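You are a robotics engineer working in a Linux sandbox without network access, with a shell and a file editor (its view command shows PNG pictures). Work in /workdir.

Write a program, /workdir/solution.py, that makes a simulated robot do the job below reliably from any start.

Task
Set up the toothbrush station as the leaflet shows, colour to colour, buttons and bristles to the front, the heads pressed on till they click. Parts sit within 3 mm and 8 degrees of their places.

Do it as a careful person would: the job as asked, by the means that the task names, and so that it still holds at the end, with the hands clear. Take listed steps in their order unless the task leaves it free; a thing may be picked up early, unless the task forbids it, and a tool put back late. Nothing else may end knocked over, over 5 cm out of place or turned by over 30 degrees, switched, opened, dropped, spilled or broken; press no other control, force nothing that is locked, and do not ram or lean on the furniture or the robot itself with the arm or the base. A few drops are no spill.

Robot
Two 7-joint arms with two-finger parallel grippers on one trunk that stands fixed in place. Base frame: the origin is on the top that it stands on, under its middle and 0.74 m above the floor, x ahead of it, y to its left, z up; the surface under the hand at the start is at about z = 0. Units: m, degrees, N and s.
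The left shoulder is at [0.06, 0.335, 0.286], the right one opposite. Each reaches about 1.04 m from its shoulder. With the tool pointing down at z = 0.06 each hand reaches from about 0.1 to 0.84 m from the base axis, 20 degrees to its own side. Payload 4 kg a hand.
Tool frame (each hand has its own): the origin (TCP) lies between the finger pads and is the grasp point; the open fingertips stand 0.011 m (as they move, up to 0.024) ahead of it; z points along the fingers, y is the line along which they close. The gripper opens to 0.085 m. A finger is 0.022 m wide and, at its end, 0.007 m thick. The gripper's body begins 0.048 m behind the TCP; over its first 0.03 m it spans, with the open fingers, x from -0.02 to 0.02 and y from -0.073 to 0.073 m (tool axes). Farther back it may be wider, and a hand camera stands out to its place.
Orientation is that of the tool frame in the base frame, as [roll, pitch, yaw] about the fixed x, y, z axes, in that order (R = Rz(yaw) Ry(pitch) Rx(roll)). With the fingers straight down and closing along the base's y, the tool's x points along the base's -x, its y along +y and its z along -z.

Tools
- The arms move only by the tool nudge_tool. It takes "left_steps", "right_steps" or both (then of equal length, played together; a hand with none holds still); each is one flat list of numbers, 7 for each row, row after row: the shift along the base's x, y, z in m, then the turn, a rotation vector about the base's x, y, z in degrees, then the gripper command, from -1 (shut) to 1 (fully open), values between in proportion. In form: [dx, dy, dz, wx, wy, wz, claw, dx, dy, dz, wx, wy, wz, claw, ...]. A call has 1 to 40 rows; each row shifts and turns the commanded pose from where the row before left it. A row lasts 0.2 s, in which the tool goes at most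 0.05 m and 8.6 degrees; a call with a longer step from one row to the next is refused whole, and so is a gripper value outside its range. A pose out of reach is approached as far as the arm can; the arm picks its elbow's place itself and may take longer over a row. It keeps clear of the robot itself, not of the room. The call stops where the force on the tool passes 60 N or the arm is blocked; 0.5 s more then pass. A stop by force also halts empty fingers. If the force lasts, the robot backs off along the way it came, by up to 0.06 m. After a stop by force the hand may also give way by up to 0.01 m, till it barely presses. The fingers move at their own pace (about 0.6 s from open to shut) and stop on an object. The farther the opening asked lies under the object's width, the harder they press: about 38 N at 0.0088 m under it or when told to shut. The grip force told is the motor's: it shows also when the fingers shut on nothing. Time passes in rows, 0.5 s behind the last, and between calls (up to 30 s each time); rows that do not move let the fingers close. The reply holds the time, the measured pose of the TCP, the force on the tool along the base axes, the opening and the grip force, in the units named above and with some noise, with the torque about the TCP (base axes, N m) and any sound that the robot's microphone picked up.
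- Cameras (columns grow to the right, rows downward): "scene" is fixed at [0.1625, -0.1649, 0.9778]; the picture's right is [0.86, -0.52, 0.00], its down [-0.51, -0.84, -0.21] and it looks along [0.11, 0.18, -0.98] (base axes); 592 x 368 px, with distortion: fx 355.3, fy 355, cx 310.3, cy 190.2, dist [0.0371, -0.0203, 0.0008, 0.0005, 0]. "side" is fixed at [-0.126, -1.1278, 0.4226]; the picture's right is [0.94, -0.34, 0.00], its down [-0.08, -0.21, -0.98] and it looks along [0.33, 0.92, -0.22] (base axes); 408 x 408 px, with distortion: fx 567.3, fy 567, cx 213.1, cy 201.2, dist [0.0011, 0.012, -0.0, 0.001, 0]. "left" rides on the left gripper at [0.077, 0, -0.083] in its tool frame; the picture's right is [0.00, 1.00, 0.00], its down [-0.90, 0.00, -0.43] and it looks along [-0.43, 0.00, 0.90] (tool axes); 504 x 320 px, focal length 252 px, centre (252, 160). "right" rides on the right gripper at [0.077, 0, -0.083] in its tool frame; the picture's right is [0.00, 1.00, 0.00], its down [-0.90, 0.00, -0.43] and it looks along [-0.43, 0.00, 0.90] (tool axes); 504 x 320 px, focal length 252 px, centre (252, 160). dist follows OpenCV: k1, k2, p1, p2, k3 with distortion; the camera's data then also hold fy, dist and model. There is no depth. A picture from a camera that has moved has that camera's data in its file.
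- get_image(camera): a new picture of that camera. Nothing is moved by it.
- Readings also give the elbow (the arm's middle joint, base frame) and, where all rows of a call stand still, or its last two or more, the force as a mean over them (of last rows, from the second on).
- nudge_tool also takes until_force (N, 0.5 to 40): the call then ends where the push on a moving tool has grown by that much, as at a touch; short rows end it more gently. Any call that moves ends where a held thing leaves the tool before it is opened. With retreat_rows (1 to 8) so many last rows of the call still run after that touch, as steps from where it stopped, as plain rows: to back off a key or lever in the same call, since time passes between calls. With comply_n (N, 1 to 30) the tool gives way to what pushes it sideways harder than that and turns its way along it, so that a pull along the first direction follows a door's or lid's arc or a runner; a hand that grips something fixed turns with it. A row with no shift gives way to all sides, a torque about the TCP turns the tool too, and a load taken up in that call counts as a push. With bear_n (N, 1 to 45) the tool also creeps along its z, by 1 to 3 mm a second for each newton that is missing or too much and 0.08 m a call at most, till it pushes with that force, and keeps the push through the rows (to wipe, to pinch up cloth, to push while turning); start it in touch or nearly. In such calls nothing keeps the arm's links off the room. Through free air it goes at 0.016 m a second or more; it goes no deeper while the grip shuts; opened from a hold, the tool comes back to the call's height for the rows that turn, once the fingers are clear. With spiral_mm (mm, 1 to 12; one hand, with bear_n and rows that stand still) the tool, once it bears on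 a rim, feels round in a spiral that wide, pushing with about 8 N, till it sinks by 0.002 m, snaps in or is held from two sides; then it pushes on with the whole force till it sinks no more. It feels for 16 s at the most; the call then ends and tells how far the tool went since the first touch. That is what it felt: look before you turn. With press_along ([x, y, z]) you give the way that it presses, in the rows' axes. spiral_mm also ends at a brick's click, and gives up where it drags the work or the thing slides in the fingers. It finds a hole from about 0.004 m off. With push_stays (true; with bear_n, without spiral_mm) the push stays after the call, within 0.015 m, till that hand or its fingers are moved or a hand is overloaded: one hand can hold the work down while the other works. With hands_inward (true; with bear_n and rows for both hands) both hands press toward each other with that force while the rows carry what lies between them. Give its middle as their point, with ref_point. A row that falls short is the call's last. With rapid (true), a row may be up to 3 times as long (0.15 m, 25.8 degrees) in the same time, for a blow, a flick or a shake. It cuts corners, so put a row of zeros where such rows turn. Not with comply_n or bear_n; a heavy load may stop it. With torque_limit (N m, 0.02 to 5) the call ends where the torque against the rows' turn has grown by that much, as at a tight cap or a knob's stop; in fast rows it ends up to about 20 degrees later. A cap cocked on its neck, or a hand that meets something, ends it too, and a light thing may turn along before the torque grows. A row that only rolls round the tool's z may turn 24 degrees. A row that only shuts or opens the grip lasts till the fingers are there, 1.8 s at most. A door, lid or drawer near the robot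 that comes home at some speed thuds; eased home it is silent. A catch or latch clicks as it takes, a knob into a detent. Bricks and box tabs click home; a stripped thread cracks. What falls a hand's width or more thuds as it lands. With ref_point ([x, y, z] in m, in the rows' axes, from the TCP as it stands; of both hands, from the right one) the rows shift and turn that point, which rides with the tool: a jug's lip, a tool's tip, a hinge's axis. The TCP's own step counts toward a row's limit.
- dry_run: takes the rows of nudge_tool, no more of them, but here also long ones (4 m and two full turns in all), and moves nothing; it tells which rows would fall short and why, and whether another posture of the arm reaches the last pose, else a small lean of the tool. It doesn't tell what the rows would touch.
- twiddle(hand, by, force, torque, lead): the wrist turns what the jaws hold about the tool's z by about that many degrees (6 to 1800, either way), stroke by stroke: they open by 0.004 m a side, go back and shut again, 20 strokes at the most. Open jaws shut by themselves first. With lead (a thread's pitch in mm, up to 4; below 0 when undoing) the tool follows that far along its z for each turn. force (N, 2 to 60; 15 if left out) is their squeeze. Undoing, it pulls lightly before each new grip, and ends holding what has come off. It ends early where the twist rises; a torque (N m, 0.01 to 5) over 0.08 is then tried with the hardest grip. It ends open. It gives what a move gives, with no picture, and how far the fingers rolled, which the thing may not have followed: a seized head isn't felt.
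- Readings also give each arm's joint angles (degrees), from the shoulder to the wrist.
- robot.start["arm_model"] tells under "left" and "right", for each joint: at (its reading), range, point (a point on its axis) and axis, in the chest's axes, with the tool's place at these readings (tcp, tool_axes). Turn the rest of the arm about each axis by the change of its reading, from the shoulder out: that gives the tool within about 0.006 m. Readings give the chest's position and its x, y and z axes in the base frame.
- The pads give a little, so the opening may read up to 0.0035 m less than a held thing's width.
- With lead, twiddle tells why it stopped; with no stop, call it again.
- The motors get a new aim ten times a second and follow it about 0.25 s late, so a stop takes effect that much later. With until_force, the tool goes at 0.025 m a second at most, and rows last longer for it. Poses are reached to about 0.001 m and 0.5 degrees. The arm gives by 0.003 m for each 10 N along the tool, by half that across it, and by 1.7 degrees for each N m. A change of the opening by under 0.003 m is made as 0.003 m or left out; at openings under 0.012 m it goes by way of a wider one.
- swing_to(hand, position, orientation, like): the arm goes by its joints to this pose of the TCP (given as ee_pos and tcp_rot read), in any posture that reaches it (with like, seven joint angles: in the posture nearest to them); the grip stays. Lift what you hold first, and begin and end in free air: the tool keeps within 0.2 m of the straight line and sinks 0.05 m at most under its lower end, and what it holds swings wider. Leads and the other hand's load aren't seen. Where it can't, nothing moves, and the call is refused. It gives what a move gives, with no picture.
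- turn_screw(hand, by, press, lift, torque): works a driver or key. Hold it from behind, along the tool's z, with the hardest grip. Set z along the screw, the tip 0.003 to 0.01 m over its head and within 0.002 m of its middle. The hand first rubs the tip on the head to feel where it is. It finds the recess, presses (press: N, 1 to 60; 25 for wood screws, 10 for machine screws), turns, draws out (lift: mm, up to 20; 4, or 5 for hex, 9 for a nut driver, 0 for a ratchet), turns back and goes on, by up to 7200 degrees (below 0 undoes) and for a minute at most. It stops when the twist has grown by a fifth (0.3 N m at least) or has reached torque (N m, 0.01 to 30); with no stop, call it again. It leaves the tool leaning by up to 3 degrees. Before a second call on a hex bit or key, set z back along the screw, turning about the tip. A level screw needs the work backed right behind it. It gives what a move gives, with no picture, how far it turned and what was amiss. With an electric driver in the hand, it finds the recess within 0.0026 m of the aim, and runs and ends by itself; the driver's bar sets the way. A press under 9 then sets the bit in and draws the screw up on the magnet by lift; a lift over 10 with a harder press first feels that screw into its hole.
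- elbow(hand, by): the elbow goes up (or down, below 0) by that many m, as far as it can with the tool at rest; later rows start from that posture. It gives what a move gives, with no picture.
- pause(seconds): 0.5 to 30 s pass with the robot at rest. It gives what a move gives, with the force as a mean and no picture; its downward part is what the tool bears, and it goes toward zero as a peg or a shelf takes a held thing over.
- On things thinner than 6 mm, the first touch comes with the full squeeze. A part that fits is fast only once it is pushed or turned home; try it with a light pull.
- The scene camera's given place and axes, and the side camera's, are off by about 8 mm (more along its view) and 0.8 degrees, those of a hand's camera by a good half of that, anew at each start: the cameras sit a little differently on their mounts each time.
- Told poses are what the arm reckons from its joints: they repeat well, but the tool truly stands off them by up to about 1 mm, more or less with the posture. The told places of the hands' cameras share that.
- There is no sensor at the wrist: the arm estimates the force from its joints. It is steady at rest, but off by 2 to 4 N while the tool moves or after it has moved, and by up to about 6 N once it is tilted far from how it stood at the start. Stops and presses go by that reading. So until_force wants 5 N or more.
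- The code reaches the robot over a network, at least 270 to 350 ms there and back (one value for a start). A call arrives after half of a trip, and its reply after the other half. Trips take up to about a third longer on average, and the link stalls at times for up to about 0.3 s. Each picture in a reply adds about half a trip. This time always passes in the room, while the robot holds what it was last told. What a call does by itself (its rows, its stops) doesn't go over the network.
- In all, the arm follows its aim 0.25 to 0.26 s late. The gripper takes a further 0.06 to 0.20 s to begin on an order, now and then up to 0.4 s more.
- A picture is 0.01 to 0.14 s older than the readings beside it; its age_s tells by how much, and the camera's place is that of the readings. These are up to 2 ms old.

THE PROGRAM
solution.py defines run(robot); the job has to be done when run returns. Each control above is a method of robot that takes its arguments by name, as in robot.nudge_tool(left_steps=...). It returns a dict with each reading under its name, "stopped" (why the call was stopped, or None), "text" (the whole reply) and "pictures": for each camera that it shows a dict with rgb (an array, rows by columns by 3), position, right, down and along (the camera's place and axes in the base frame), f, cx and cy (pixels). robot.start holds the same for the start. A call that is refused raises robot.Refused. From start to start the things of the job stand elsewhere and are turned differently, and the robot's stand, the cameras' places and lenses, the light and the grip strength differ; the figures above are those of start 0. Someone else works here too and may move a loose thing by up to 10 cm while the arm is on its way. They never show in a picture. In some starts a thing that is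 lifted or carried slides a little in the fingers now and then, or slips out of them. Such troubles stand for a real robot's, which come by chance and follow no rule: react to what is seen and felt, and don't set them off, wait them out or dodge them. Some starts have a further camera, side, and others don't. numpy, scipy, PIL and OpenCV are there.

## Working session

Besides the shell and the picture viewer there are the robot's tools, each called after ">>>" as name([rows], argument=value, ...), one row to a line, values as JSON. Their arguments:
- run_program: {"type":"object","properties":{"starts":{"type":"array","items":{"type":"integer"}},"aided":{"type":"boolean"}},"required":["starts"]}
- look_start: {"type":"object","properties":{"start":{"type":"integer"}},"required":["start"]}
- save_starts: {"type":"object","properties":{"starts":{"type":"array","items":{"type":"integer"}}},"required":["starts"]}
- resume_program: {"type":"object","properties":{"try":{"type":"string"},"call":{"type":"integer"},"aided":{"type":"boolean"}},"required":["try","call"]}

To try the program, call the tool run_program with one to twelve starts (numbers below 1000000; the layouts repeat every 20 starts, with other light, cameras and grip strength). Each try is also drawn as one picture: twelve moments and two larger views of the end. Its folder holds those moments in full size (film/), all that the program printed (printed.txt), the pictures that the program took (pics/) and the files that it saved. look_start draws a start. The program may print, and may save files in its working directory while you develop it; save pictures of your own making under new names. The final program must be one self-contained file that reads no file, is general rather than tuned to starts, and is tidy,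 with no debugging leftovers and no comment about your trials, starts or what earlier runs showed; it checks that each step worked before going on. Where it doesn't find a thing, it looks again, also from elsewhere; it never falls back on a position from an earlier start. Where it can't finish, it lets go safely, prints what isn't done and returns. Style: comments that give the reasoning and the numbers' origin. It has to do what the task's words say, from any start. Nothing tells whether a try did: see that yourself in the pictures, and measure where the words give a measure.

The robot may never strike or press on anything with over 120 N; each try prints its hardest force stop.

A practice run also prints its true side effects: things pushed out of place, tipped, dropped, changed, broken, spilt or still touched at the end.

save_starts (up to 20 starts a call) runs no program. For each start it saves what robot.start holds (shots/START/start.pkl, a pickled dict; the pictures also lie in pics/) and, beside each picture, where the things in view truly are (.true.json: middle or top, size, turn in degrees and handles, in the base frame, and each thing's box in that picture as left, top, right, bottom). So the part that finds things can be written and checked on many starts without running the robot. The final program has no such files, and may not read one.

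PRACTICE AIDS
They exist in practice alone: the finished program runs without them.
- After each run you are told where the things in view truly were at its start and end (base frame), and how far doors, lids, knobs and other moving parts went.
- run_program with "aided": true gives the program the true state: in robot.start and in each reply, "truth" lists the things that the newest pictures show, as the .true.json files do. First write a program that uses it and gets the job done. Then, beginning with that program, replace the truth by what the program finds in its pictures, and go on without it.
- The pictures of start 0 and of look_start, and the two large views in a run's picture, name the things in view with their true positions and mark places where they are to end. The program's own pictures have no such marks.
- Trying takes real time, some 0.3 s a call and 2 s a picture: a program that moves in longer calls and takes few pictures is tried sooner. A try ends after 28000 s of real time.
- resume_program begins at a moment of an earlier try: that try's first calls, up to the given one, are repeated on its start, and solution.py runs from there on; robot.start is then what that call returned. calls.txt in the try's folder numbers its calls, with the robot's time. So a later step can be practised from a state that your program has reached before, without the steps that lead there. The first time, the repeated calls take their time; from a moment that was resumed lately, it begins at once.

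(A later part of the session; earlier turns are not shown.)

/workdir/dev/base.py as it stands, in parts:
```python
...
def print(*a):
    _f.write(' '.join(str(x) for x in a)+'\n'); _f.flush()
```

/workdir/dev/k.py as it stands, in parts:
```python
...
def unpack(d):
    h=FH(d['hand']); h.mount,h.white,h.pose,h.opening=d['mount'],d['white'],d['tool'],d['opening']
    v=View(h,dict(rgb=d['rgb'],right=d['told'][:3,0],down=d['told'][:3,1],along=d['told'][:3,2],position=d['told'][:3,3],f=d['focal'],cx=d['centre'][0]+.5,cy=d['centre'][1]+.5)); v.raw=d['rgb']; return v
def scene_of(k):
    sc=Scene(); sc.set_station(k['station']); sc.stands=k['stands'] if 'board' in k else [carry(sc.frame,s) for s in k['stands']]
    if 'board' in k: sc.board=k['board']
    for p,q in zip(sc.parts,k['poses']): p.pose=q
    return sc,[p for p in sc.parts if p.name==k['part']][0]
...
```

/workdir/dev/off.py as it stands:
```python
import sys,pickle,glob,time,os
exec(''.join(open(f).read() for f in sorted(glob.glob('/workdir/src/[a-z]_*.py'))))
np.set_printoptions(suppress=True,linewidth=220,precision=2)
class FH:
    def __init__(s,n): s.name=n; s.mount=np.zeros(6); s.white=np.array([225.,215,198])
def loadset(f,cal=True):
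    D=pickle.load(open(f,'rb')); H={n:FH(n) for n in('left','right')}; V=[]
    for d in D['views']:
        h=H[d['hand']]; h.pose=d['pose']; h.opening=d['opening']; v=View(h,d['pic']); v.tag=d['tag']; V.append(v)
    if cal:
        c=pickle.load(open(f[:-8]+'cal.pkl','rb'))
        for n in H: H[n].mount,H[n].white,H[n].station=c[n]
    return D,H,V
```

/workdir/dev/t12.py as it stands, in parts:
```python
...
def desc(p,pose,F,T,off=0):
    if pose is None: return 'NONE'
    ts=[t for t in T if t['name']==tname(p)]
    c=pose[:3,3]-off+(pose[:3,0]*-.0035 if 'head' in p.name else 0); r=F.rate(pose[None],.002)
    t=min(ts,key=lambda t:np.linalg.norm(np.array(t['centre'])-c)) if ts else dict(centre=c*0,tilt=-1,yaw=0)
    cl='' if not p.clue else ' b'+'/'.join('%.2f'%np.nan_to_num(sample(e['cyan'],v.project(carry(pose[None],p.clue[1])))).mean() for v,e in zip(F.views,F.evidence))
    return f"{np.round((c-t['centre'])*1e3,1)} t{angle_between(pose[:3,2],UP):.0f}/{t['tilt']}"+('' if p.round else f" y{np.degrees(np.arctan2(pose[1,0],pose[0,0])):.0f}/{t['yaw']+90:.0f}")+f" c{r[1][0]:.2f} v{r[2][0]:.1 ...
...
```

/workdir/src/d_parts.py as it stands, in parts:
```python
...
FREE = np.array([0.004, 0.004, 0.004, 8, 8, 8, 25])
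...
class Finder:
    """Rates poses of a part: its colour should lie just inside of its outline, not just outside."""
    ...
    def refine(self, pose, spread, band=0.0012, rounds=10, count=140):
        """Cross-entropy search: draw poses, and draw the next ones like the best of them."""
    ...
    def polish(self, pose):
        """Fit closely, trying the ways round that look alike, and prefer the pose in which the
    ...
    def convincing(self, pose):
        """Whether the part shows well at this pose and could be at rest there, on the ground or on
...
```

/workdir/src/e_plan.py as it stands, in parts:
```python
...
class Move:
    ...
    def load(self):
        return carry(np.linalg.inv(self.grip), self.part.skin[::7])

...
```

```bash
cd /workdir; cat src/f_job.py
```

```text
# ---------------------------------------------------------------------------------------------
# The job
# ---------------------------------------------------------------------------------------------
class Setback(Exception):
    """A step did not work.  The part is looked for anew and tried again."""


class Missed(Setback):
    """The fingers closed on nothing."""


class Job:
    MOST_TRIES = 12  # for each part; it takes two to four if nothing goes wrong

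    def __init__(self, robot):
        self.hands = [Hand(robot, 'left'), Hand(robot, 'right')]
        self.scene = Scene()
        self.active = None  # the one hand that is away from its park

    # ----- getting about -----
    def use(self, hand):
        if hand is not self.active or (hand.load is None and hand.wound_up()):
            self.park()
        self.active = hand

    def park(self):
        hand = self.active
        if hand is not None:
            path = [hand.park] if self.scene.station is None else Room(self.scene, hand).route(hand, hand.park)
            if path is None or not hand.move(*path) or hand.wound_up():
                hand.swing_to_park()
        self.active = None

    def travel(self, hand, target, without=()):
        self.use(hand)
        path = Room(self.scene, hand, without).route(hand, target)
        return path is not None and hand.move(*path)

    def back_off(self, part):
        """Straight up, until the fingers are over the part, or over anything if it is lost."""
        hand = self.active
        top = 0.2 if part.pose is None else carry(part.pose, part.hull)[:, 2].max()
        lowest = carry(hand.pose, finger_points(hand.jaws))[:, 2].min()
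        hand.move(hand.over(hand.pose, max(0.0, top + 0.015 - lowest)), step=0.02)

    # ----- looking -----
    def calibrate(self, hand, guess, turns):
        """Seen from four sides, the station's frames tell its place and the camera's mount apart."""
        self.use(hand)
        bearing = np.degrees(np.arctan2(*(guess[:2] - hand.shoulder[:2])[::-1]))
        views = []
        for shift, distance, twist in zip((0.07, 0, -0.07, 0), (0.27, 0.29, 0.30, 0.29), turns):
            point = [guess[0], guess[1] + shift * hand.side, STATION_TOP]
            hand.move(looking_at(point, distance, yaw=180 + bearing + twist * hand.side))
            views.append(hand.picture())
        matches = [match_station(view, guess, 0.024, 0.001, (-4, -2, 0, 2, 4)) for view in views]
        good = [(view, station) for view, (score, station) in zip(views, matches) if score > 0.5]
        if len(good) < 3:
            return None, views
        hand.white = np.median([station_white(*pair) for pair in good], axis=0)
        station, count = fit_station(*zip(*good), calibrate=True)
        return station if count > 150 else None, views  # of 108 edge points in each picture

    def survey(self, hand, x=0.25, lean=-15):
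        """Two pictures from over all things, which together show this hand's half of the table."""
        self.use(hand)
        views = []
        for y in (0.28, 0.05):
            hand.move(looking_at([x, y * hand.side, 0], 0.43, lean_y=lean))
            views.append(hand.picture())
        return views

    def get_bearings(self):
        """Find the station, calibrate both cameras on it and find the parts; False without a station."""
        views, stations = [], []
        for hand in self.hands:
            hand.swing_to_park()
        for hand in self.hands[::-1]:
            for x, lean, turns in ((0.25, -15, (135, 45, -45, -135)), (0.35, -25, (110, 20, -70, -140)),
                                   (0.2, 0, (140, 70, -20, -110))):
                overview = self.survey(hand, x, lean)
                guess = stations[0] if stations else max(
                    (match_station(view, np.array([0.3, 0, 0]), 0.2, 0.004, range(-30, 31, 6)) for view in overview),
                    key=lambda match: match[0])[1]
                station, close = self.calibrate(hand, guess, turns)
                if station is not None:
                    break
            else:
                return False
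            stations.append(station)
            views += overview + close[::2]
            self.scene.set_station(np.mean(stations, axis=0))
            self.hands[0].wall = self.scene.wall
        for part in self.scene.parts:
            part.pose = Finder(self.scene, part, views).search()
            if part.stand is not None and part.pose is not None and part.pose[2, 2] > 0.95:
                self.scene.stands.append(part.stand + part.pose[:3, 3] * [1, 1, 0])
        return True

    def look(self, point, distance, taken, part=None):
        """Two pictures of a point, from other directions than those taken (which it adds to).  They are
        to show the part; without one they are taken from over all things, known or not."""
        spots, front, floor = point[None], None, 0.21
        if part is not None:
            spots = carry(part.pose, np.outer(spaced(-0.5, 0.9, 0.3), UP) * part.hull[:, 2].max())
            front, floor = None if part.round else -part.pose[:3, 0], 0.0
        first = self.active if self.active and abs(point[1]) < 0.16 else self.hands[int(point[1] < 0)]
        views = []
        for hand in sorted(self.hands, key=lambda hand: hand is not first):
            for _ in range(2 - len(views)):
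                seeing = Room(self.scene, hand, [part]).viewpoints(point, distance, spots, taken, None if views else front, floor)
                if any(self.travel(hand, pose) for pose in seeing[:4]):
                    hand.set_jaws(FULL_OPENING)
                    views.append(hand.picture())
                    taken.append(unit(views[-1].eye - point))
        return views

    def look_closely(self, part, taken):
        """The part's pose in two close pictures of where it is thought to be, else None."""
        part.last_seen = part.pose[:3, 3]
        part.views = self.look(part.last_seen, 0.19 + 0.7 * part.hull[:, 2].max(), taken, part)
        return Finder(self.scene, part, part.views).find([part.pose]) if part.views else None

    def notice_changes(self, views, but):
        """Other parts may have been moved; they are in the way where they are now."""
        for part in self.scene.parts:
            if part is not but and not part.done and not part.on_shaft:
                finder = Finder(self.scene, part, views)
                if part.pose is None or finder.gone(part.pose):
                    found = finder.search()
                    if found is not None and finder.rate(found[None])[2][0] > 1.3:  # it shows in both
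                        part.pose = found

    def search(self, part, around):
        """Look for a lost part in ever wider circles, from over all things."""
        x, y = self.scene.station[:2]
        places = [around[:2], around[:2]] + [(x + dx, y + dy) for dx in (-0.08, 0.1, -0.17) for dy in (0.2, 0, -0.2, 0.4, -0.4)]
        taken = []
        for number, place in enumerate(places[:2] + sorted(places[2:], key=lambda p: np.linalg.norm(p - around[:2]))):
            views = self.look(np.r_[place, 0.02], 0.33, taken if number < 2 else [])
            pose = Finder(self.scene, part, views).search() if views else None
            if pose is not None:
                return pose
        return None

    def locate(self, part):
        """Bring the part's pose up to date; False if it is nowhere to be seen."""
        taken = []
        for _ in range(5):
            if part.pose is None:
                part.pose, taken = self.search(part, part.last_seen), []
            if part.pose is None:
                return False
            part.pose = self.look_closely(part, taken)
            self.notice_changes(part.views, but=part)
            if part.pose is not None and len(part.views) > 1 and np.linalg.norm(part.pose[:3, 3] - part.last_seen) < 0.03:
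                return True
        return False

    def follow_station(self, view):
        """Measure the station again, with this hand in this posture: its errors then cancel."""
        scene, solids = self.scene, self.scene.solids()
        score, guess = match_station(view, scene.station, 0.006, 0.001, (-2, 0, 2), solids)
        if score < 0.25:
            far_score, far_guess = match_station(view, scene.station, 0.11, 0.003, range(-20, 21, 4), solids)
            if far_score > max(0.4, 2 * score):
                score, guess = match_station(view, far_guess, 0.004, 0.001, (-2, 0, 2), solids)
        if score > 0.1:
            station, count = fit_station([view], [guess], False, solids)
            if count >= 25:
                scene.set_station(station)

    def review(self):
        """Look the station over: it may have been shifted, and what stood in it may be gone."""
        views = self.look(np.r_[self.scene.station[:2], 0.06], 0.36, [])
        for view in views:
            self.follow_station(view)
        for part in self.scene.parts:
            if part.done and part.socketed:
                part.done = not Finder(self.scene, part, views).gone(self.scene.goal(part))
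            elif part.done and not part.rests_on.done:
                part.done, part.on_shaft = False, True

    # ----- judging -----
    def offset(self, part, pose):
        return np.linalg.inv(self.scene.goal(part)) @ pose

    def on_its_axis(self, part, pose):
        offset = self.offset(part, pose)
        return np.linalg.norm(offset[:2, 3]) < 0.005 and abs(offset[2, 3]) < 0.014 and offset[2, 2] > 0.98

    def in_place(self, part):
        """Socket, hole and shaft centre a part and a socket squares it, so what is left to see is that
        it is all the way down (to half a head's click) and faces the front."""
        offset = self.offset(part, part.pose)
        return self.on_its_axis(part, part.pose) and offset[2, 3] < Head.proud / 2 and (part.round or offset[0, 0] > 0.93)

    # ----- handling -----
    def grasp(self, part, move):
        hand = move.hand
        self.use(hand)
        hand.set_jaws(move.opening)
        lowest = carry(move.pick, finger_points(move.opening))[:, 2].min()
        height = carry(part.pose, part.hull)[:, 2].max() + 0.02 - lowest
        if not self.travel(hand, hand.over(move.pick, height)):
            part.bad_picks.append(move.pick)
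            raise Setback('the hand did not get over it')
        if not part.on_shaft:  # the last look is by the hand that takes it, as late as can be
            view = hand.picture()
            if Finder(self.scene, part, [view]).gone(part.pose, 0.3):
                part.bad_picks.append(move.pick)
                raise Setback('it is no longer where it was')
            pose = Finder(self.scene, part, part.views + [view] * 2).refine(part.pose, SHIFTED, rounds=6)
            part.pose, move.pick = pose, frame(pose[:3, 3] - part.pose[:3, 3]) @ move.pick
        touched = hand.feel(move.pick, 8, step=0.004)
        if touched and hand.miss(move.pick) < 0.003:  # the fingertips are on the ground
            move.pick = raised(move.pick, hand.pose[2, 3] - move.pick[2, 3] + 0.001)
        elif touched:
            part.bad_picks.append(move.pick)
            raise Setback('the fingers met something on the way down')
        if not hand.trim(move.pick):
            part.bad_picks.append(move.pick)
            raise Setback('the arm fell short')
        hand.set_jaws(move.hold.width - 0.01)  # 9 mm under the width gives the full squeeze
        held = hand.holding()
        if not held or abs(hand.opening - move.hold.width) > (0.003 if move.final else 0.006):
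            hand.set_jaws(move.opening)
            part.bad_picks.append(move.pick)
            raise Setback('it sat wrongly between the fingers') if held else Missed('the fingers closed on nothing')
        # The pads centre and square the part; in their plane it stays as it lay.
        error = np.linalg.inv(move.grip) @ np.linalg.inv(part.pose) @ hand.pose
        roll = Rotation.from_matrix(error[:3, :3]).as_rotvec(degrees=True)
        move.grip = move.grip @ frame(error[:3, 3] * [1, 0, 1], turn(roll * [0, 1, 0]))
        hand.load, hand.clicked = move.load, False

    def check_hold(self, part, move):
        """Keep the held part's pose up to date; a Setback if it has left the fingers."""
        hand = move.hand
        part.pose = hand.pose @ np.linalg.inv(move.grip)
        part.last_seen = part.pose[:3, 3]
        if not hand.holding():
            over_seat = np.linalg.norm(self.offset(part, part.pose)[:2, 3]) < 0.012
            part.pose = raised(self.scene.goal(part), part.proud) if over_seat else None
            part.on_shaft, hand.load = over_seat and not part.socketed, None
            hand.set_jaws(move.release)
            raise Setback('it slipped out of the fingers')

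    def release(self, part, move):
        part.pose = move.hand.pose @ np.linalg.inv(move.grip)
        move.hand.load = None
        move.hand.set_jaws(move.release)
        self.back_off(part)

    def carry_over(self, part, move):
        arrived = self.travel(move.hand, move.hand.over(move.rest @ move.grip, move.hover), without=[part])
        self.check_hold(part, move)
        return arrived

    def set_down(self, part, move):
        """Onto a free spot, until it is borne."""
        if self.carry_over(part, move):
            move.hand.feel(raised(move.rest @ move.grip, -0.008), 6, step=0.0015)
            self.check_hold(part, move)
            self.release(part, move)
            return True
        return False

    def put_away(self, part, move, start):
        """Get rid of a part that can't go on: onto a free spot, else back, else just down."""
        rest, stop = Planner(self.scene, [move.hand], part).way_out(move)
        move.final = False
        for move.rest, move.stop in ([] if rest is None else [(rest, stop)]) + [(start, 0.0)]:
            if self.set_down(part, move):
                return
        move.hand.feel(raised(move.hand.pose, -0.3), 6, step=0.004)
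        self.release(part, move)

    def aim(self, part, move):
        """Hold the part just over its seat, as the station is seen from there; False if it can't be."""
        hand, scene = move.hand, self.scene
        for _ in range(3):
            if not self.carry_over(part, move):
                return False
            before, relative = move.rest, np.linalg.inv(scene.frame) @ move.rest
            self.follow_station(hand.picture())
            move.rest = scene.frame @ relative
            if np.linalg.norm(move.rest[:3, 3] - before[:3, 3]) < 0.005:
                lower_end = np.linalg.inv(move.rest @ move.grip) @ raised(move.rest, -part.underside(move.rest))[:, 3]
                hand.trim(raised(move.rest @ move.grip, part.entry + 0.005), lower_end[:3])
                self.check_hold(part, move)
                return True
        return False

    def insert(self, part, move):
        """Lower the part past the socket's rim or the shaft's tip; False if it would not go.  A spiral
        drags a handle along in its socket, so a shaft is first felt for by dabs round the aim.  Its hole
        has about 1 mm of play."""
        if not self.aim(part, move):
            return False
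        hand, aimed = move.hand, move.rest
        rim = (aimed @ move.grip)[2, 3] + (part.entry + max(move.stop, part.proud)) / 2  # a higher touch is on the rim
        dabs = [] if part.socketed else 0.0017 * turn_z(np.arange(0, 360, 60))[:, 0]
        for shift in [np.zeros(3), *dabs]:
            move.rest = frame(shift) @ aimed
            if shift.any():
                hand.move(raised(hand.pose, 0.004), raised(move.rest @ move.grip, part.entry + 0.004))
            touched = hand.feel(raised(move.rest @ move.grip, -0.009), 7)
            self.check_hold(part, move)
            if not touched or hand.pose[2, 3] < rim:
                return touched
        hand.nudge([hand.pose] * 2, bear_n=10, spiral_mm=8, press_along=[0, 0, -1])
        self.check_hold(part, move)
        return hand.pose[2, 3] < rim

    def press(self, part, move):
        """Press a head till it clicks.  That takes up to 45 N, under which the arm gives by up to 30 mm."""
        hand, under = move.hand, raised(move.rest @ move.grip, -0.035)
        if not hand.clicked and not hand.feel(under, 38):  # without a stop the push would stay on
            hand.nudge([frame(hand.pose[:3, 3] - under[:3, 3]) @ hand.pose])
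        if not hand.clicked and hand.holding():
            hand.nudge([hand.pose] * 10, bear_n=45, press_along=[0, 0, -1])
        part.pressed = True

    def finish(self, part, move):
        """Let go of a part in its seat.  A ring that was held on its shaft is captive, and a head that
        clicked is home.  The rest get a look."""
        if isinstance(part, Head):
            self.press(part, move)
        self.release(part, move)
        part.pose = self.scene.goal(part)
        part.done = isinstance(part, Ring) or (isinstance(part, Head) and move.hand.clicked)
        part.on_shaft = not part.socketed

    def bring(self, part):
        """Take a part to its seat, or a step on the way there."""
        move, start = Planner(self.scene, self.hands, part).next_move(self.active), part.pose
        if move is None:
            part.tries, part.bad_picks = part.tries + 2, []
            raise Setback('there is no room for the fingers')
        self.grasp(part, move)
        if not (self.insert if move.final else self.set_down)(part, move):
            part.bad_picks.append(move.pick)
            self.put_away(part, move, start)
            self.review()
            raise Setback('it did not get there')
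        if move.final:
            self.finish(part, move)

    def try_shaft(self, part):
        """A ring hardly shows on a handle of its colour, nor a white head over the station, but the
        fingers feel them.  A head is never lifted from there, for it may take the handle along."""
        goal = self.scene.goal(part)
        part.pose = raised(goal, part.proud)
        seen = self.look_closely(part, []) if isinstance(part, Head) else None
        if seen is not None and self.on_its_axis(part, seen):
            yaw = np.degrees(np.arctan2(seen[1, 0], seen[0, 0]))
            part.pose = frame(np.r_[goal[:2, 3], seen[2, 3]], turn_z(yaw))
            part.done = part.pressed and self.in_place(part)
        if not part.done:
            move = Planner(self.scene, self.hands, part).direct(self.active)
            if move is None:
                part.bad_picks = []
                raise Setback('there is no room for the fingers')
            try:
                self.grasp(part, move)
            except Missed:
                part.pose, part.on_shaft, part.pressed, part.last_seen = None, False, False, goal[:3, 3]
                raise
            if not part.round:  # bristles to the front
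                move.hand.move(raised(move.rest @ move.grip, part.pose[2, 3] - goal[2, 3]))
            self.finish(part, move)

    def advance(self, part):
        """One look at a part and, unless it is in its place, one move."""
        if not part.on_shaft:
            if not self.locate(part):
                part.tries += 3  # the search has been long
                part.on_shaft = not part.socketed
                raise Setback('it was not to be seen')
            part.done = part.socketed and self.in_place(part)
            part.on_shaft = not part.socketed and self.on_its_axis(part, part.pose)
        if part.on_shaft:
            self.try_shaft(part)
        elif not part.done:
            self.bring(part)

    def next_part(self):
        """The first in the leaflet's order that can be worked on, or None."""
        return next((part for part in self.scene.parts if not part.done and part.tries < self.MOST_TRIES
                     and (part.socketed or part.rests_on.done)), None)

    def run(self):
        """Returns what is not done."""
        if not self.get_bearings():
            return ['the station was not found']
        while self.next_part():
            for part in iter(self.next_part, None):
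                part.tries += 1
                try:
                    self.advance(part)
                except Setback as setback:
                    print(f'{part.name}: {setback}')
                    if self.active is not None:
                        self.back_off(part)
            self.review()
        return [part.name for part in self.scene.parts if not part.done]


def run(robot):
    job = Job(robot)
    missing = job.run()
    job.park()
    print('Not done: ' + ', '.join(missing) if missing else 'The station is set up.')
```

```bash
cd /workdir; cat dev/t29.py; echo ------; cat dev/t42.py; echo -----; cat dev/t46.py; echo ----; cat dev/p2.sh; echo ---; cat dev/dbg.py; ls runs
```

```text
exec(open('/workdir/dev/t12.py').read().split("if __name__")[0])
def err(s): return 999 if s=='NONE' else np.abs(np.array(s[1:s.index(']')].split(),float)).max()
mode=sys.argv[2]; n=0; cnt=0
for d in sorted(sum([glob.glob('/workdir/runs/'+g) for g in sys.argv[3:]],[]))[int(sys.argv[1])::2]:
    name=d.split('/')[-1][4:]; T0=all_truth(int(d.split('start')[1]))
    if not os.path.exists(d+'/keep.pkl'): continue
    if mode=='first':
        l=[x for x in open(d+'/log.txt') if 'bearings' in x][0]; st,ml,wl,mr,wr=[np.array(x.split(),float) for x in re.findall(r'\[([^\]]*)\]',l)]
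        fs=[f[:-5] for f in sorted(glob.glob(d+'/pics/*.json')) if not re.search('000_|true',f)][:12]
        V=[from_pic(fs[i],*((mr/1e3,wr) if i<6 else (ml/1e3,wl)),.085) for i in (0,1,2,4,6,7,8,10)]; sc=Scene(); sc.set_station(st)
        for p in sc.parts:
            F=Finder(sc,p,V); p.pose=F.search(); s=desc(p,p.pose,F,T0); cnt+=1
            if err(s)>2.5 or 'timer' in p.name: print(name,p.name,s,flush=True)
        continue
    for i,k in enumerate(k for k in pickle.load(open(d+'/keep.pkl','rb')) if k['kind']=='find'):
        sc,p=scene_of(k); V=[unpack(v) for v in k['views']]; cnt+=1
        if mode=='find':
            F=Finder(sc,p,V); s=desc(p,F.find(k['starts']),F,k['truth']); m=re.search(r't(\d+)/(\d+)',s)
            if err(s)>1.8 or 'timer' in p.name or min(abs(int(m[1])-int(m[2])),abs(180-int(m[1])-int(m[2])))>4: print(name,i,p.name,s,flush=True)
        elif i%3==0:
            for q in (sc.rings[i//3%3],sc.heads[i//3%3],sc.timer):
                known=q.pose; F=Finder(sc,q,V); r=F.search()
                if r is not None and (known is None or np.linalg.norm(r[:3,3]-known[:3,3])>.012): print(name,i,q.name,(r[:3,3]*1e3).round(),desc(q,r,F,T0),flush=True)
print('of',cnt)
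------
# head benchmark: t42.py 0|1 variant...
exec(open('/workdir/dev/t12.py').read().split("if __name__")[0])
cache='/workdir/dev/heads.pkl'
if not os.path.exists(cache) or sys.argv[2]=='make':
    K=[]
    for f in sorted(glob.glob('/workdir/runs/0[12]*/keep.pkl')):
        for i,k in enumerate(pickle.load(open(f,'rb'))):
            if k['kind']=='find' and 'head' in k['part'] and 'board' in k and f[14:17]>'015': k['tag']=f[14:-9]+':%d'%i; K.append(k)
    if sys.argv[1]=='0': pickle.dump(K,open(cache,'wb')); print(len(K))
    sys.exit()
K=pickle.load(open(cache,'rb'))[int(sys.argv[1])::2]
SRC=''.join(open(f).read() for f in sorted(glob.glob('/workdir/src/[a-z]_*.py')))
VAR=eval(open('/workdir/dev/variants.py').read())
for name in sys.argv[2:]:
    s=SRC
    for w in name.split('+'):
        for a,b in zip(VAR[w][::2],VAR[w][1::2]): assert a in s,a; s=s.replace(a,b)
    exec(s); R=[]
    for k in K:
        sc,p=scene_of(k); V=[unpack(d) for d in k['views']]; F=Finder(sc,p,V)
        ts=[t for t in k['truth'] if 'head' in t['name']]; st=k['starts'][0]
        t=min(ts,key=lambda t:np.linalg.norm(t['centre']-st[:3,3]))
        if np.linalg.norm(t['centre']-st[:3,3])>.06: continue
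        q=F.polish(F.refine(st,FREE*.7,.003,5))
        if not F.convincing(q) or np.linalg.norm(q[:3,3]-t['centre'])>.01: q=F.search()
        if q is None: print(name,k['tag'],'NONE',t['centre'],t['tilt']); continue
        t=min(ts,key=lambda t:np.linalg.norm(t['centre']-q[:3,3])); e=(q[:3,3]-.0035*q[:3,0]-t['centre'])*1e3
        dy=(np.degrees(np.arctan2(q[1,0],q[0,0]))-t['yaw']-90+180)%360-180 if t['tilt']<5 else 0
        R.append([t['tilt']>5,np.linalg.norm(e[:2]),abs(e[2]),abs(dy),F.rate(q[None],.002)[1][0]])
        if np.linalg.norm(e)>3 or abs(dy)>20: print(name,k['tag'],desc(p,q,F,k['truth']))
    R=np.array(R)
    for ly in(0,1): a=R[R[:,0]==ly,1:]; print('##',name,'lying' if ly else 'upright',len(a),'mean',a.mean(0),'max',a.max(0),'min c %.2f'%a[:,3].min(),flush=True)
-----
exec(open('/workdir/dev/t12.py').read().split("if __name__")[0])
K=[k for k in pickle.load(open(f'/workdir/runs/{sys.argv[1]}/keep.pkl','rb')) if k['kind']=='find' and 'head' in k['part'] and k['views'][0]['hand']==sys.argv[2]]
rows=[]
for k in K[:5]:
    sc,p=scene_of(k); V=[unpack(d) for d in k['views']]; F=Finder(sc,p,V); q=F.polish(F.refine(k['starts'][0],FREE*.7,.003,5)); print(desc(p,q,F,k['truth']),F.convincing(q))
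    rows.append(np.hstack([draw(v,p,q,col=c,r=55,z=2) for v in V for c in (None,'pale','cyan')]))
cv2.imwrite('/workdir/dev/m.png',np.vstack(rows))
----
#!/bin/bash
# run a script twice in parallel with 0 / 1 as first argument
cd /workdir; s=$1; shift
(OMP_NUM_THREADS=1 python3 dev/$s 0 "$@" > /tmp/a0 2>&1 & OMP_NUM_THREADS=1 python3 dev/$s 1 "$@" > /tmp/a1 2>&1; wait); cat /tmp/a0 /tmp/a1
---


# ======================= development wrapper (never in the final file) =======================
import pickle, time, traceback
CFG = {}
#CFG#
_log = open('log.txt', 'w', buffering=1); _T = {}; _S = dict(n=0, clock=0, pics=0, t0=time.time()); _keep = []
def _f(a, k=1e3, d=1): return '[' + ' '.join(f'{v:.{d}f}' for v in np.ravel(a) * k) + ']'
def L(*a): print(f"{_S['n']}|{_S['clock']:.0f}s", *a, file=_log)
_USUAL = ('force on the tool changed by as much',)
_K = {}
def _moved(truth):
    rep = _S.get('rep')
    for t in truth:
        c = np.array(t.get('centre', t.get('top', [0, 0, 0]))); old = _K.setdefault(t['name'], [])
        d = min([np.linalg.norm(c - o) for o in old], default=0)
        if d > .002 or not old: old.append(c)
        if d > .002 and rep and min(np.linalg.norm(c[:2] - rep[h + '_ee_pos'][:2]) for h in ('left', 'right')) > .0 and not (_S.get('held') and _S['held'] in t['name']): L('  ~moved', t['name'], _f(c, 1e3, 0), f"by {d * 1e3:.0f} t{t.get('tilt')}")
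class _Robot:
    def __init__(s, r): s.r, s.start, s.Refused = r, r.start, r.Refused; _T['t'] = r.start.get('truth', []); _moved(_T['t'])
    def __getattr__(s, name):
        def call(**k):
            try: rep = getattr(s.r, name)(**k)
            except s.r.Refused as e: L('!! REFUSED', name, e); raise
            _S['n'] += 1; _S['clock'] = rep.get('clock', _S['clock']) or _S['clock']; _S['pics'] += name == 'get_image'
            if rep.get('truth'): _T['t'] = rep['truth']; _moved(rep['truth'])
            if _S['clock'] > CFG.get('limit', 1700): raise RuntimeError('time limit')
            txt = rep.get('text', '')
            odd = [l for l in txt.splitlines() if any(w in l for w in ('leant', 'blocked', 'heard', 'out of reach', 'left the tool', 'spiral', 'felt', 'sank', 'short', 'itself'))]
            if rep.get('stopped') and not any(u in rep['stopped'] for u in _USUAL): odd.append('STOP ' + rep['stopped'])
            if odd and name != 'elbow': L('!' if 'heard: snap' not in odd[0] else ' ', name, ' / '.join(dict.fromkeys(odd))[:260])
            if 'left_elbow' in rep and name != 'get_image':
                _S['elbow'] = max(_S.get('elbow', 0), rep['left_elbow'][1]); _S['rep'] = rep
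            if name == 'elbow': _S['el'] = _S.get('el', 0) + 1
            if CFG.get('verbose') and name != 'get_image':
                h = k.get('hand') or ('left' if 'left_steps' in k else 'right')
                L('   ', name, h[0], _f(rep[h + '_ee_pos'], 1e3, 0), _f(rep[h + '_joint angles'], 1, 0), _f(rep[h + '_force'], 1, 0))
            return rep
        return call
def _truth(part, pose):
    n = 'sonic brush head' if isinstance(part, Head) else 'sand timer' if isinstance(part, Timer) else part.name.replace(' ', ' brush ')
    ts = [t for t in _T['t'] if t['name'] == n]
    if pose is None or not ts: return ''
    c = pose[:3, 3] - pose[:3, 0] * .0035 * isinstance(part, Head)
    t = min(ts, key=lambda t: np.linalg.norm(t['centre'] - c))
    return f" err{_f(c - t['centre'])} true t{t['tilt']} y{t['yaw']}"
def _p(part, pose=None):
    pose = part.pose if pose is None else pose
    if pose is None: return 'None'
    return f"{_f(pose[:3, 3], 1e3, 0)} t{angle_between(pose[:3, 2], UP):.0f}" + ('' if part.round else f" y{np.degrees(np.arctan2(pose[1, 0], pose[0, 0])):.0f}") + _truth(part, pose)
def _nm(p): return p.name.replace('head for the ', 'HEAD ')
def _wrap(cls, name, after=None, before=None):
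    old = getattr(cls, name)
    def new(s, *a, **k):
        if before: before(s, *a, **k)
        r = old(s, *a, **k)
        if after: after(s, r, *a, **k)
        return r
    setattr(cls, name, new)
def _find(s, r, starts):
    q = s.rate(r[None], .002) if r is not None else None
    L('find', _nm(s.part), s.views[0].hand.name[0], _p(s.part, r) if r is not None else 'None', f'c{q[1][0]:.2f} v{q[2][0]:.1f}' if q else '')
def _plan(s, m, active, depth=3):
    if depth == 3:
        if m is None: L('! plan None')
        else: L('plan', f"{m.hand.name[0]} hold{s.part.holds.index(m.hold)} {'final' if m.final else 'ASIDE ' + _f(m.rest[:3, 3], 1e3, 0) + ' t%.0f' % angle_between(m.rest[:3, 2], UP)} lean {lean_of(m.pick):.0f}>{lean_of(m.rest @ m.grip):.0f} yaw {m.hand.coordinates(m.pick)[5]:.0f} cost {getattr(m, 'total', m.cost):.1f} stop {m.stop * 1e3:.0f}")
def _load0(s, view):
    if 'cur' not in _S: return
    part, move = _S['cur']
    if CFG.get('keep'): _keep.append(dict(kind='load', part=part.name, view=_pack(view), grip=move.grip.copy(), truth=_T['t'], station=s.scene.station.copy(), poses=[p.pose for p in s.scene.parts], stands=s.scene.stands, board=s.scene.board))
def _pack(v): return dict(rgb=v.raw, told=v.told, tool=v.tool, opening=v.opening, focal=v.focal, centre=v.centre, mount=v.hand.mount, white=v.hand.white, hand=v.hand.name)
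def _load(s, r, view):
    part, move = _S.get('cur', (None, None))
    if part is None or move.hand.load is None: L('station', _f(s.scene.station[:2]), f'{s.scene.station[2]:.1f}')
    else: L('load', _p(part, move.hand.pose @ np.linalg.inv(move.grip)), 'S', _f(s.scene.station[:2]), f'{s.scene.station[2]:.1f}')
def _ins(s, r, part, move): L('insert' if r else '! insert FAILED', 'off', _f(move.hand.pose[:3, 3] - (move.rest @ move.grip)[:3, 3]), 'F', _f(_S['rep'][move.hand.name + '_force'], 1, 0))
def _prs(s, r, part, move): L('press', 'off', _f(move.hand.pose[:3, 3] - (move.rest @ move.grip)[:3, 3]), 'F', _f(_S['rep'][move.hand.name + '_force'], 1, 0))
def _bear(s, r):
    L('bearings', r, s.scene.station, *[_f(h.mount) + _f(h.white, 1, 0) for h in s.hands])
    for p in s.scene.parts: L('  first', _nm(p), _p(p))
def _fnd0(s, starts):
    if CFG.get('keep'): _keep.append(dict(kind='find', part=s.part.name, views=[_pack(v) for v in s.views], starts=starts, truth=_T['t'], station=_S['job'].scene.station.copy(), poses=[p.pose for p in _S['job'].scene.parts], stands=_S['job'].scene.stands, board=_S['job'].scene.board))
_wrap(View, '__init__', lambda s, r, hand, pic: setattr(s, 'raw', np.asarray(pic['rgb'])))
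_wrap(Finder, 'find', _find, _fnd0); _wrap(Planner, 'plan', _plan); _wrap(Job, 'follow_station', _load, _load0); _wrap(Job, 'insert', _ins, lambda s, part, move: _S.update(cur=(part, move))); _wrap(Job, 'press', _prs)
_wrap(Job, 'get_bearings', _bear); _wrap(Job, '__init__', lambda s, r, robot: _S.update(job=s))
_wrap(Job, 'grasp', lambda s, r, part, move: L('grasp', f'w{move.hand.opening * 1e3:.1f} F{move.hand.squeeze:.0f}', _p(part)))
_wrap(Job, 'grasp', lambda s, r, part, move: _S.update(held='head' if isinstance(part, Head) else 'timer' if isinstance(part, Timer) else part.name.replace(' ', ' brush ')))
_wrap(Job, 'search', lambda s, r, part, around: L('! search', _nm(part), _p(part, r) if r is not None else None))
_wrap(Job, 'try_shaft', lambda s, r, part: L('! try_shaft', _nm(part), part.done), lambda s, part: L('! try_shaft begins', _nm(part)))
_wrap(Job, 'review', lambda s, r: L('review', ''.join('01'[bool(p.done)] for p in s.scene.parts)))
_wrap(Room, 'route', lambda s, r, hand, target: r is None and L('! no route', s.hand.name, _f(s.hand.coordinates(hand.pose), 1, 2), _f(s.hand.coordinates(target), 1, 2)))
_wrap(Hand, 'move', lambda s, r, *path, **k: r or L('! move failed', s.name, _f(s.coordinates(s.pose), 1, 2), _f(s.coordinates(path[-1]), 1, 2), _f(_S['rep'][s.name + '_joint angles'], 1, 0)))
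_wrap(Hand, 'tuck_elbow', lambda s, r: L('! tuck', f'{_S["e0"] - s.wall:.3f} > {s.elbow[1] - s.wall:.3f}', s.stopped or ''), lambda s: _S.update(e0=s.elbow[1]))
_wrap(Hand, 'swing_to_park', None, lambda s: _S['n'] > 6 and L('! unwind', s.name, _f(s.joints, 1, 0)))
_wrap(Setback, '__init__', lambda s, r, why: L('! SETBACK', why))
def _chg0(s, views, but): _S['poses'] = [p.pose for p in s.scene.parts]
def _chg(s, r, views, but):
    for p, q in zip(s.scene.parts, _S['poses']):
        if p.pose is not q and (q is None or np.linalg.norm(p.pose[:3, 3] - q[:3, 3]) > .004): L('! changed', _nm(p), _p(p), 'was', None if q is None else _f(q[:3, 3], 1e3, 0))
_wrap(Job, 'notice_changes', _chg, _chg0)
if CFG.get('drops'):  # own test drops: {part name: share of the way}, by opening the jaws once
    _old_carry = Job.carry_over
    def _carry(s, part, move):
        todo = CFG['drops']; key = next((k for k in todo if k in _nm(part) and (('HEAD' in k) == isinstance(part, Head))), None)
        if key:
            share = todo.pop(key); hand = move.hand; path = Room(s.scene, hand, [part]).route(hand, raised(move.rest @ move.grip, move.hover))
            if share < 0: share = np.random.default_rng(int(abs(hand.mount[0]) * 1e9)+len(todo)).uniform(0, 1)
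            q = np.array([hand.coordinates(p) for p in [hand.pose] + path]); d = np.r_[0, np.cumsum(np.linalg.norm(np.diff(q[:, :3], axis=0), axis=1))]
            at = tool_pose([np.interp(share * d[-1], d, c) for c in q.T])
            hand.move(*[p for p, x in zip(path, d[1:]) if x < share * d[-1]], at); j = hand.jaws; hand.set_jaws(move.release + .004); hand.nudge([hand.pose] * 4)
            L('! TEST DROP', _nm(part), f'{share:.2f}', _f(hand.pose[:3, 3], 1e3, 0)); s.check_hold(part, move)
        return _old_carry(s, part, move)
    Job.carry_over = _carry
if CFG.get('standup'):  # drop heads (or other parts) on purpose and stand them up again
    def _probe(s):
        s.get_bearings(); rng = np.random.default_rng(int(abs(s.hands[0].mount[0]) * 1e9)); kinds = CFG.get('kinds', ['heads'])
        for k in range(CFG['standup']):
            group = getattr(s.scene, kinds[k % len(kinds)]); part = group[k % 3] if isinstance(group, list) else group; part.bad_picks = []
            try:
                if not s.locate(part): L('! PROBE lost'); continue
                if part.pose[2, 2] > .9:
                    pl = Planner(s.scene, s.hands, part); move = pl.direct(s.active); s.grasp(part, move); hand = move.hand
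                    for _ in range(20):
                        t = hand.pose.copy(); t[:3, 3] = [s.scene.station[0] + rng.uniform(-.06, .04), s.scene.station[1] + rng.uniform(.1, .28) * np.sign(part.pose[1, 3] - s.scene.station[1]), .2 + .05 * isinstance(part, Handle)]
                        t = t @ frame([0, 0, 0], turn([rng.uniform(-14, 14), rng.uniform(-14, 14), 0]))
                        if s.travel(hand, t, [part]): break
                    hand.set_jaws(.04); hand.nudge([hand.pose] * 4); L('! TEST DROP', _nm(part), _f(hand.pose[:3, 3], 1e3, 0)); s.check_hold(part, move)
            except Setback: s.back_off(part)
            for n in range(5):
                try:
                    if not s.locate(part): L('! PROBE lost'); break
                    if part.pose[2, 2] > .9: L('! PROBE upright after', n); break
                    s.bring(part)
                except Setback: s.back_off(part)
        return []
    Job.run = _probe
_run = run
def run(robot):
    try: _run(_Robot(robot))
    except Exception: L('!! CRASH', traceback.format_exc()); print('CRASH')
    j = _S['job']
    L('end', f"pics {_S['pics']} elbows {_S.get('el')} max elbow y-wall {_S['elbow'] - (j.scene.wall or 0):.3f} real {time.time() - _S['t0']:.0f}s cpu {time.process_time():.0f}")
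    if _keep: pickle.dump(_keep, open('keep.pkl', 'wb'))
002_start1
003_start0
004_start0
005_start0
006_start1
007_start12
008_start13
008_start15
008_start16
008_start32
008_start4
008_start9
009_start13
010_start13
011_start10
011_start12
011_start19
011_start26
011_start3
011_start31
011_start7
011_start8
012_start3
013_start0
014_start0
014_start10
014_start3
014_start8
015_start3
016_start3
016_start8
017_start62
018_start3
019_start42
019_start46
019_start47
019_start50
019_start51
019_start59
020_start10
021_start25
021_start30
021_start37
021_start38
021_start39
021_start66
022_start30
023_start21
023_start33
023_start44
023_start55
030_start259
030_start55
031_start236
031_start318
```

```bash
cd /workdir; cat dev/k.py; cat dev/t12.py; cat dev/ed.py; grep -h bearings runs/0[123]*/log.txt | cut -c1-220 | tail -30
```

```text
exec(open('/workdir/dev/off.py').read())
import json
def unpack(d):
    h=FH(d['hand']); h.mount,h.white,h.pose,h.opening=d['mount'],d['white'],d['tool'],d['opening']
    v=View(h,dict(rgb=d['rgb'],right=d['told'][:3,0],down=d['told'][:3,1],along=d['told'][:3,2],position=d['told'][:3,3],f=d['focal'],cx=d['centre'][0]+.5,cy=d['centre'][1]+.5)); v.raw=d['rgb']; return v
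def scene_of(k):
    sc=Scene(); sc.set_station(k['station']); sc.stands=k['stands'] if 'board' in k else [carry(sc.frame,s) for s in k['stands']]
    if 'board' in k: sc.board=k['board']
    for p,q in zip(sc.parts,k['poses']): p.pose=q
    return sc,[p for p in sc.parts if p.name==k['part']][0]
def draw(v,part,pose,sc=None,col=None,r=50,z=4):
    im=np.ascontiguousarray(v.raw[...,::-1]).astype(np.uint8)
    if col: e=v.evidence(col); im=np.dstack([np.where(np.isnan(e),c,np.clip(e,0,1)*255) for c in(90,0,0)]).astype(np.uint8)
    c=v.project(pose[None,:3,3])[0].round().astype(int); im=cv2.copyMakeBorder(im,r,r,r,r,0); c=np.clip(c,0,[503,319])
    im=cv2.resize(im[c[1]:c[1]+2*r,c[0]:c[0]+2*r],None,fx=z,fy=z,interpolation=cv2.INTER_NEAREST)
    eye=carry(np.linalg.inv(pose),v.eye[None])
    for pc in part.pieces:
        if pc.colour:
            for u in v.project(carry(pose,pc.outline(eye)[0][0])): cv2.circle(im,tuple(((u-c+r+.5)*z).round().astype(int).tolist()),2,(0,0,255),-1)
    return im
def from_pic(f,mount,white,opening):
    j=json.load(open(f+'.json')); j['rgb']=cv2.imread(f+'.png')[...,::-1]; h=FH('x'); h.mount,h.white,h.opening=mount,white,opening
    cam=frame(j['position'],np.array([j['right'],j['down'],j['along']]).T); h.pose=cam@np.linalg.inv(frame(CAMERA_PLACE,np.array([[0,1,0],[-.9026,0,-.4305],[-.4305,0,.9026]]).T))
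    v=View(h,j); v.raw=j['rgb']; return v
# first sightings
exec(open('/workdir/dev/k.py').read())
import re
def tname(p): return 'sonic brush head' if 'head' in p.name else 'sand timer' if 'timer' in p.name else p.name.replace(' ',' brush ')
def desc(p,pose,F,T,off=0):
    if pose is None: return 'NONE'
    ts=[t for t in T if t['name']==tname(p)]
    c=pose[:3,3]-off+(pose[:3,0]*-.0035 if 'head' in p.name else 0); r=F.rate(pose[None],.002)
    t=min(ts,key=lambda t:np.linalg.norm(np.array(t['centre'])-c)) if ts else dict(centre=c*0,tilt=-1,yaw=0)
    cl='' if not p.clue else ' b'+'/'.join('%.2f'%np.nan_to_num(sample(e['cyan'],v.project(carry(pose[None],p.clue[1])))).mean() for v,e in zip(F.views,F.evidence))
    return f"{np.round((c-t['centre'])*1e3,1)} t{angle_between(pose[:3,2],UP):.0f}/{t['tilt']}"+('' if p.round else f" y{np.degrees(np.arctan2(pose[1,0],pose[0,0])):.0f}/{t['yaw']+90:.0f}")+f" c{r[1][0]:.2f} v{r[2][0]:.1f}"+cl
def all_truth(s):
    T={}
    for f in glob.glob(f'/workdir/shots/{s%20}/pics/*.true.json')+glob.glob(f'/workdir/shots/{s%20}/*.true.json'):
        j=json.load(open(f)); j=j['things'] if isinstance(j,dict) else j
        for t in j: T[t['name'],tuple(t['centre'])]=t
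    return list(T.values())
def first_sets():
    for f in sorted(glob.glob('/workdir/runs/011_*/data.pkl')):
        D,H,V=loadset(f); yield f[14:-9],[V[i] for i in(0,1,3,6,7,9)],(H['left'].station+H['right'].station)/2,D['truth']
    for d in sorted(glob.glob('/workdir/runs/014_*')):
        l=[x for x in open(d+'/log.txt') if 'bearings' in x][0]; st,ml,wl,mr,wr=[np.array(x.split(),float) for x in re.findall(r'\[([^\]]*)\]',l)]
        fs=[f[:-5] for f in sorted(glob.glob(d+'/pics/*.json')) if not re.search('000_|true',f)][:12]
        yield d[14:],[from_pic(fs[i],*((mr/1e3,wr) if i<6 else (ml/1e3,wl)),.085) for i in (0,1,2,4,6,7,8,10)],st,all_truth(int(d.split('start')[1]))
if __name__=='__main__':
  for n,(name,V,st,T) in enumerate(first_sets()):
    if n%2!=int(sys.argv[1]): continue
    sc=Scene(); sc.set_station(st); print(name,'station',[round(match_station(v,st,.004,.001,(0,))[0],2) for v in V])
    for p in sc.parts:
        t0=time.time(); F=Finder(sc,p,V); p.pose=F.search(); s=desc(p,p.pose,F,T)
        e=999 if p.pose is None else np.abs(np.array(s[1:s.index(']')].split(),float)).max()
        if 'head' in p.name or e>2.5: print('  ',p.name[:8],s,f'{time.time()-t0:.1f}s',flush=True)
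def sub(f,*pairs):
    f='/workdir/src/'+f if '/' not in f else f; s=open(f).read()
    for a,b in zip(pairs[::2],pairs[1::2]):
        assert s.count(a)==1,(s.count(a),a[:80]); s=s.replace(a,b)
    open(f,'w').write(s)
def span(f,a,b,new):
    f='/workdir/src/'+f if '/' not in f else f; s=open(f).read(); i=s.index(a); j=s.index(b,i) if b else len(s)
    open(f,'w').write(s[:i]+new+s[j:])
60|110s bearings True [ 0.29944495 -0.06979149  0.02538985] [-4.4 1.5 1.4 -12.4 2.9 -4.9][196 187 170] [1.2 0.2 5.4 6.7 3.5 -5.4][216 206 190]
33|74s bearings True [ 0.29948799 -0.06981324  0.20612981] [-3.0 2.4 1.6 -10.1 -1.7 -7.3][194 186 171] [0.2 -0.2 5.8 5.2 6.1 -10.1][209 199 184]
43|87s bearings True [0.30045982 0.08069424 0.08754298] [6.0 3.3 -5.0 -2.3 -3.6 1.6][245 231 210] [-0.0 -0.1 -3.0 -0.5 3.4 -0.5][199 183 158]
41|77s bearings True [ 0.25059304  0.02984879 -0.04898691] [0.5 -0.0 -8.5 3.7 -0.7 -0.2][234 229 223] [2.8 -2.2 -3.0 -1.5 -3.5 -3.6][253 236 230]
38|83s bearings True [ 0.30058746 -0.02036648 -0.13078312] [2.6 1.3 -1.9 -2.9 -0.3 -0.0][237 229 217] [-0.6 -0.2 -7.9 2.2 -5.4 0.2][213 200 186]
39|76s bearings True [0.2506191  0.02979529 0.03527459] [1.4 -1.3 -8.3 -0.9 -3.6 -1.8][229 224 217] [2.6 -2.3 -3.2 -1.8 -2.8 -5.7][245 228 220]
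38|85s bearings True [ 0.30054281 -0.02026779  0.02469548] [3.8 1.6 -1.5 -2.2 -4.0 0.9][246 238 225] [-1.6 -0.1 -7.7 2.0 -3.6 -6.2][214 202 188]
36|77s bearings True [ 0.30010508  0.02928291 -0.2059344 ] [-4.2 -2.5 -5.5 6.6 -6.4 10.8][244 236 227] [3.7 -0.0 -5.1 2.9 3.4 0.3][254 252 240]
33|72s bearings True [ 0.30040635 -0.12098338  0.06313054] [-3.5 2.2 -2.3 10.2 -2.2 -2.1][219 214 201] [-2.7 -0.6 -8.4 -9.4 1.0 2.7][229 212 200]
34|77s bearings True [ 0.34960239 -0.01993253 -0.05738475] [4.5 0.5 0.2 -3.0 -4.2 -3.5][174 169 155] [1.8 0.0 3.9 5.0 1.4 -4.9][224 203 180]
71|137s bearings False None [0.0 0.0 0.0 0.0 0.0 0.0][225 215 198] [-0.0 -0.2 4.7 -1.4 -2.3 -1.9][220 214 194]
38|79s bearings True [0.29896935 0.02994583 0.03116202] [-1.0 3.0 -0.1 0.4 5.8 2.2][244 237 230] [3.3 6.6 -4.0 -3.1 -5.2 2.3][206 203 190]
33|73s bearings True [ 0.35052537 -0.02016014  0.02778056] [2.9 0.7 0.8 -4.0 1.8 2.9][228 212 189] [0.5 -0.6 4.9 0.4 11.3 -1.3][209 201 185]
34|79s bearings True [ 0.29948536 -0.1201718  -0.09051259] [-7.3 0.3 -1.0 0.3 -1.3 -4.9][227 211 190] [1.9 0.2 1.7 2.0 -1.2 -8.7][227 220 202]
35|84s bearings True [ 0.29940413  0.08057287 -0.08347062] [-5.9 1.2 -9.5 0.1 1.0 11.7][225 217 205] [-0.0 6.1 2.2 8.2 -7.9 -2.4][188 184 163]
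36|86s bearings True [ 0.30056229 -0.02065217 -0.02407255] [-0.6 1.7 1.2 3.2 -4.2 -3.8][235 231 218] [-0.1 3.0 -0.3 1.3 -4.8 -0.6][255 255 254]
35|81s bearings True [ 0.3504584  -0.12007695  0.10957871] [-6.2 1.2 -3.4 2.4 0.9 3.9][228 205 176] [0.3 -2.6 -3.6 -4.6 14.8 5.2][220 205 184]
34|77s bearings True [ 0.34976563 -0.02043752 -0.02389715] [1.0 -2.0 -0.2 2.3 4.2 2.4][243 233 216] [1.4 0.7 -4.8 0.4 0.5 -2.3][238 237 229]
34|79s bearings True [ 0.3005002  -0.12023967 -0.03954032] [-2.8 -2.4 10.0 3.4 5.3 9.9][228 214 192] [1.9 -1.5 -2.9 0.6 -0.4 -0.4][198 189 173]
47|676s bearings True [0.29945481 0.08053232 0.03651091] [-5.0 1.1 -10.5 1.1 -2.1 11.8][142 113 100] [-0.4 6.4 2.0 10.3 -7.3 -4.7][121 100 86]
35|83s bearings True [0.34974457 0.03038983 0.00096696] [-0.2 -1.3 -5.8 -1.4 2.5 -6.2][230 223 208] [1.1 -0.2 2.6 -5.5 4.2 11.4][252 237 215]
35|85s bearings True [ 0.35044867 -0.06945909 -0.00748627] [0.5 -2.8 -6.4 -17.7 7.5 -4.6][233 224 206] [-0.5 -2.3 2.7 5.4 -2.7 -10.5][221 211 195]
35|82s bearings True [0.30060052 0.03109475 0.31375911] [-4.3 2.6 -7.7 7.9 3.1 -13.9][207 203 190] [-3.1 1.6 5.0 1.5 2.7 -0.5][204 198 183]
48|115s bearings False None [0.0 0.0 0.0 0.0 0.0 0.0][225 215 198] [0.0 0.0 0.0 0.0 0.0 0.0][225 215 198]
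35|80s bearings True [ 0.34992282 -0.01982042  0.02428075] [-1.5 0.8 0.7 -0.5 -1.5 6.1][215 190 164] [8.3 -1.8 -5.1 2.4 5.8 1.0][229 213 193]
36|84s bearings True [ 0.35042577 -0.02019059  0.12652311] [4.5 4.4 -3.6 1.2 2.3 -6.8][209 195 180] [-0.3 -1.8 5.7 4.7 1.9 -2.7][191 226 246]
33|78s bearings True [0.35012869 0.07962916 0.01944249] [1.2 -2.5 -7.9 0.1 -6.6 2.4][233 230 215] [-6.4 3.4 -4.1 12.3 5.2 -6.2][254 254 254]
36|84s bearings True [ 0.35047589 -0.12009295  0.16229272] [-2.6 1.3 2.7 -2.3 -3.8 -5.1][199 201 182] [0.5 -1.6 4.7 -13.2 9.3 2.3][208 205 190]
```

```bash
cd /workdir; cat > /tmp/t47.py <<'E'
exec(open('/workdir/dev/t12.py').read().split("if __name__")[0])
import itertools
for run in sys.argv[2:]:
  K=[k for k in pickle.load(open(f'/workdir/runs/{run}/keep.pkl','rb')) if k['kind']=='find' and k['views'][0]['white'].min()>239]
  for k in K[int(sys.argv[1])::2]:
    for w in (None,[288,277,254]):
      sc,p=scene_of(k); V=[unpack(d) for d in k['views']]
      for v in V:
          if w and v.hand.white.min()>239: v.hand.white=np.array(w,float)
      F=Finder(sc,p,V); q=F.polish(F.refine(k['starts'][0],FREE*.7,.003,5)); print(run[4:],p.name[:12],'new' if w else 'old',desc(p,q,F,k['truth']),F.convincing(q))
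E
cp /tmp/t47.py dev/t47.py; grep -l "255 255 254\|254 252 240" runs/*/log.txt; dev/p2.sh t47.py 031_start236 021_start66
```

```text
runs/019_start42/log.txt
runs/021_start37/log.txt
start236 sand timer old [-0.7 -1.4 -0. ] t0/0 c0.82 v1.4 True
start236 sand timer new [-0.5 -1.1  0. ] t0/0 c0.79 v1.4 True
start236 head for the old [ 0.4 -0.5 -0.1] t83/84 y1/1 c0.85 v2.0 b0.00/0.00 True
start236 head for the new [-0.4 -0.6 -0.1] t83/84 y1/1 c0.90 v2.0 b0.00/0.00 True
start236 head for the old [-0.7 -0.7  0. ] t0/0 y22/25 c0.78 v2.0 b0.00/0.00 False
start236 head for the new [-0.3 -1.1  0. ] t0/0 y30/25 c0.67 v2.0 b0.20/0.06 True
start236 head for the old [-0.8 -0.7  0. ] t0/0 y20/25 c0.76 v2.0 b0.01/0.01 False
start236 head for the new [-0.3 -1.5  0. ] t0/0 y30/25 c0.70 v2.0 b0.19/0.17 False
start236 head for the old [-1.1 -0.5 -0. ] t0/0 y-7/0 c0.77 v2.0 b0.02/0.05 False
start236 head for the new [-1.2 -1.3  0. ] t0/0 y1/0 c0.82 v2.0 b0.38/0.11 True
start236 head for the old [-0.8 -0.5 -0. ] t0/0 y11/25 c0.83 v2.0 b0.02/0.00 False
start236 head for the new [-0.5 -0.7  0. ] t0/0 y16/25 c0.76 v2.0 b0.14/0.13 True
start236 head for the old [128.9 177.6  -9. ] t0/0 y-117/0 c0.08 v2.0 b0.33/0.08 False
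start236 head for the new [126.7 183.5  -9. ] t0/0 y151/0 c0.06 v2.0 b0.36/0.08 False
```

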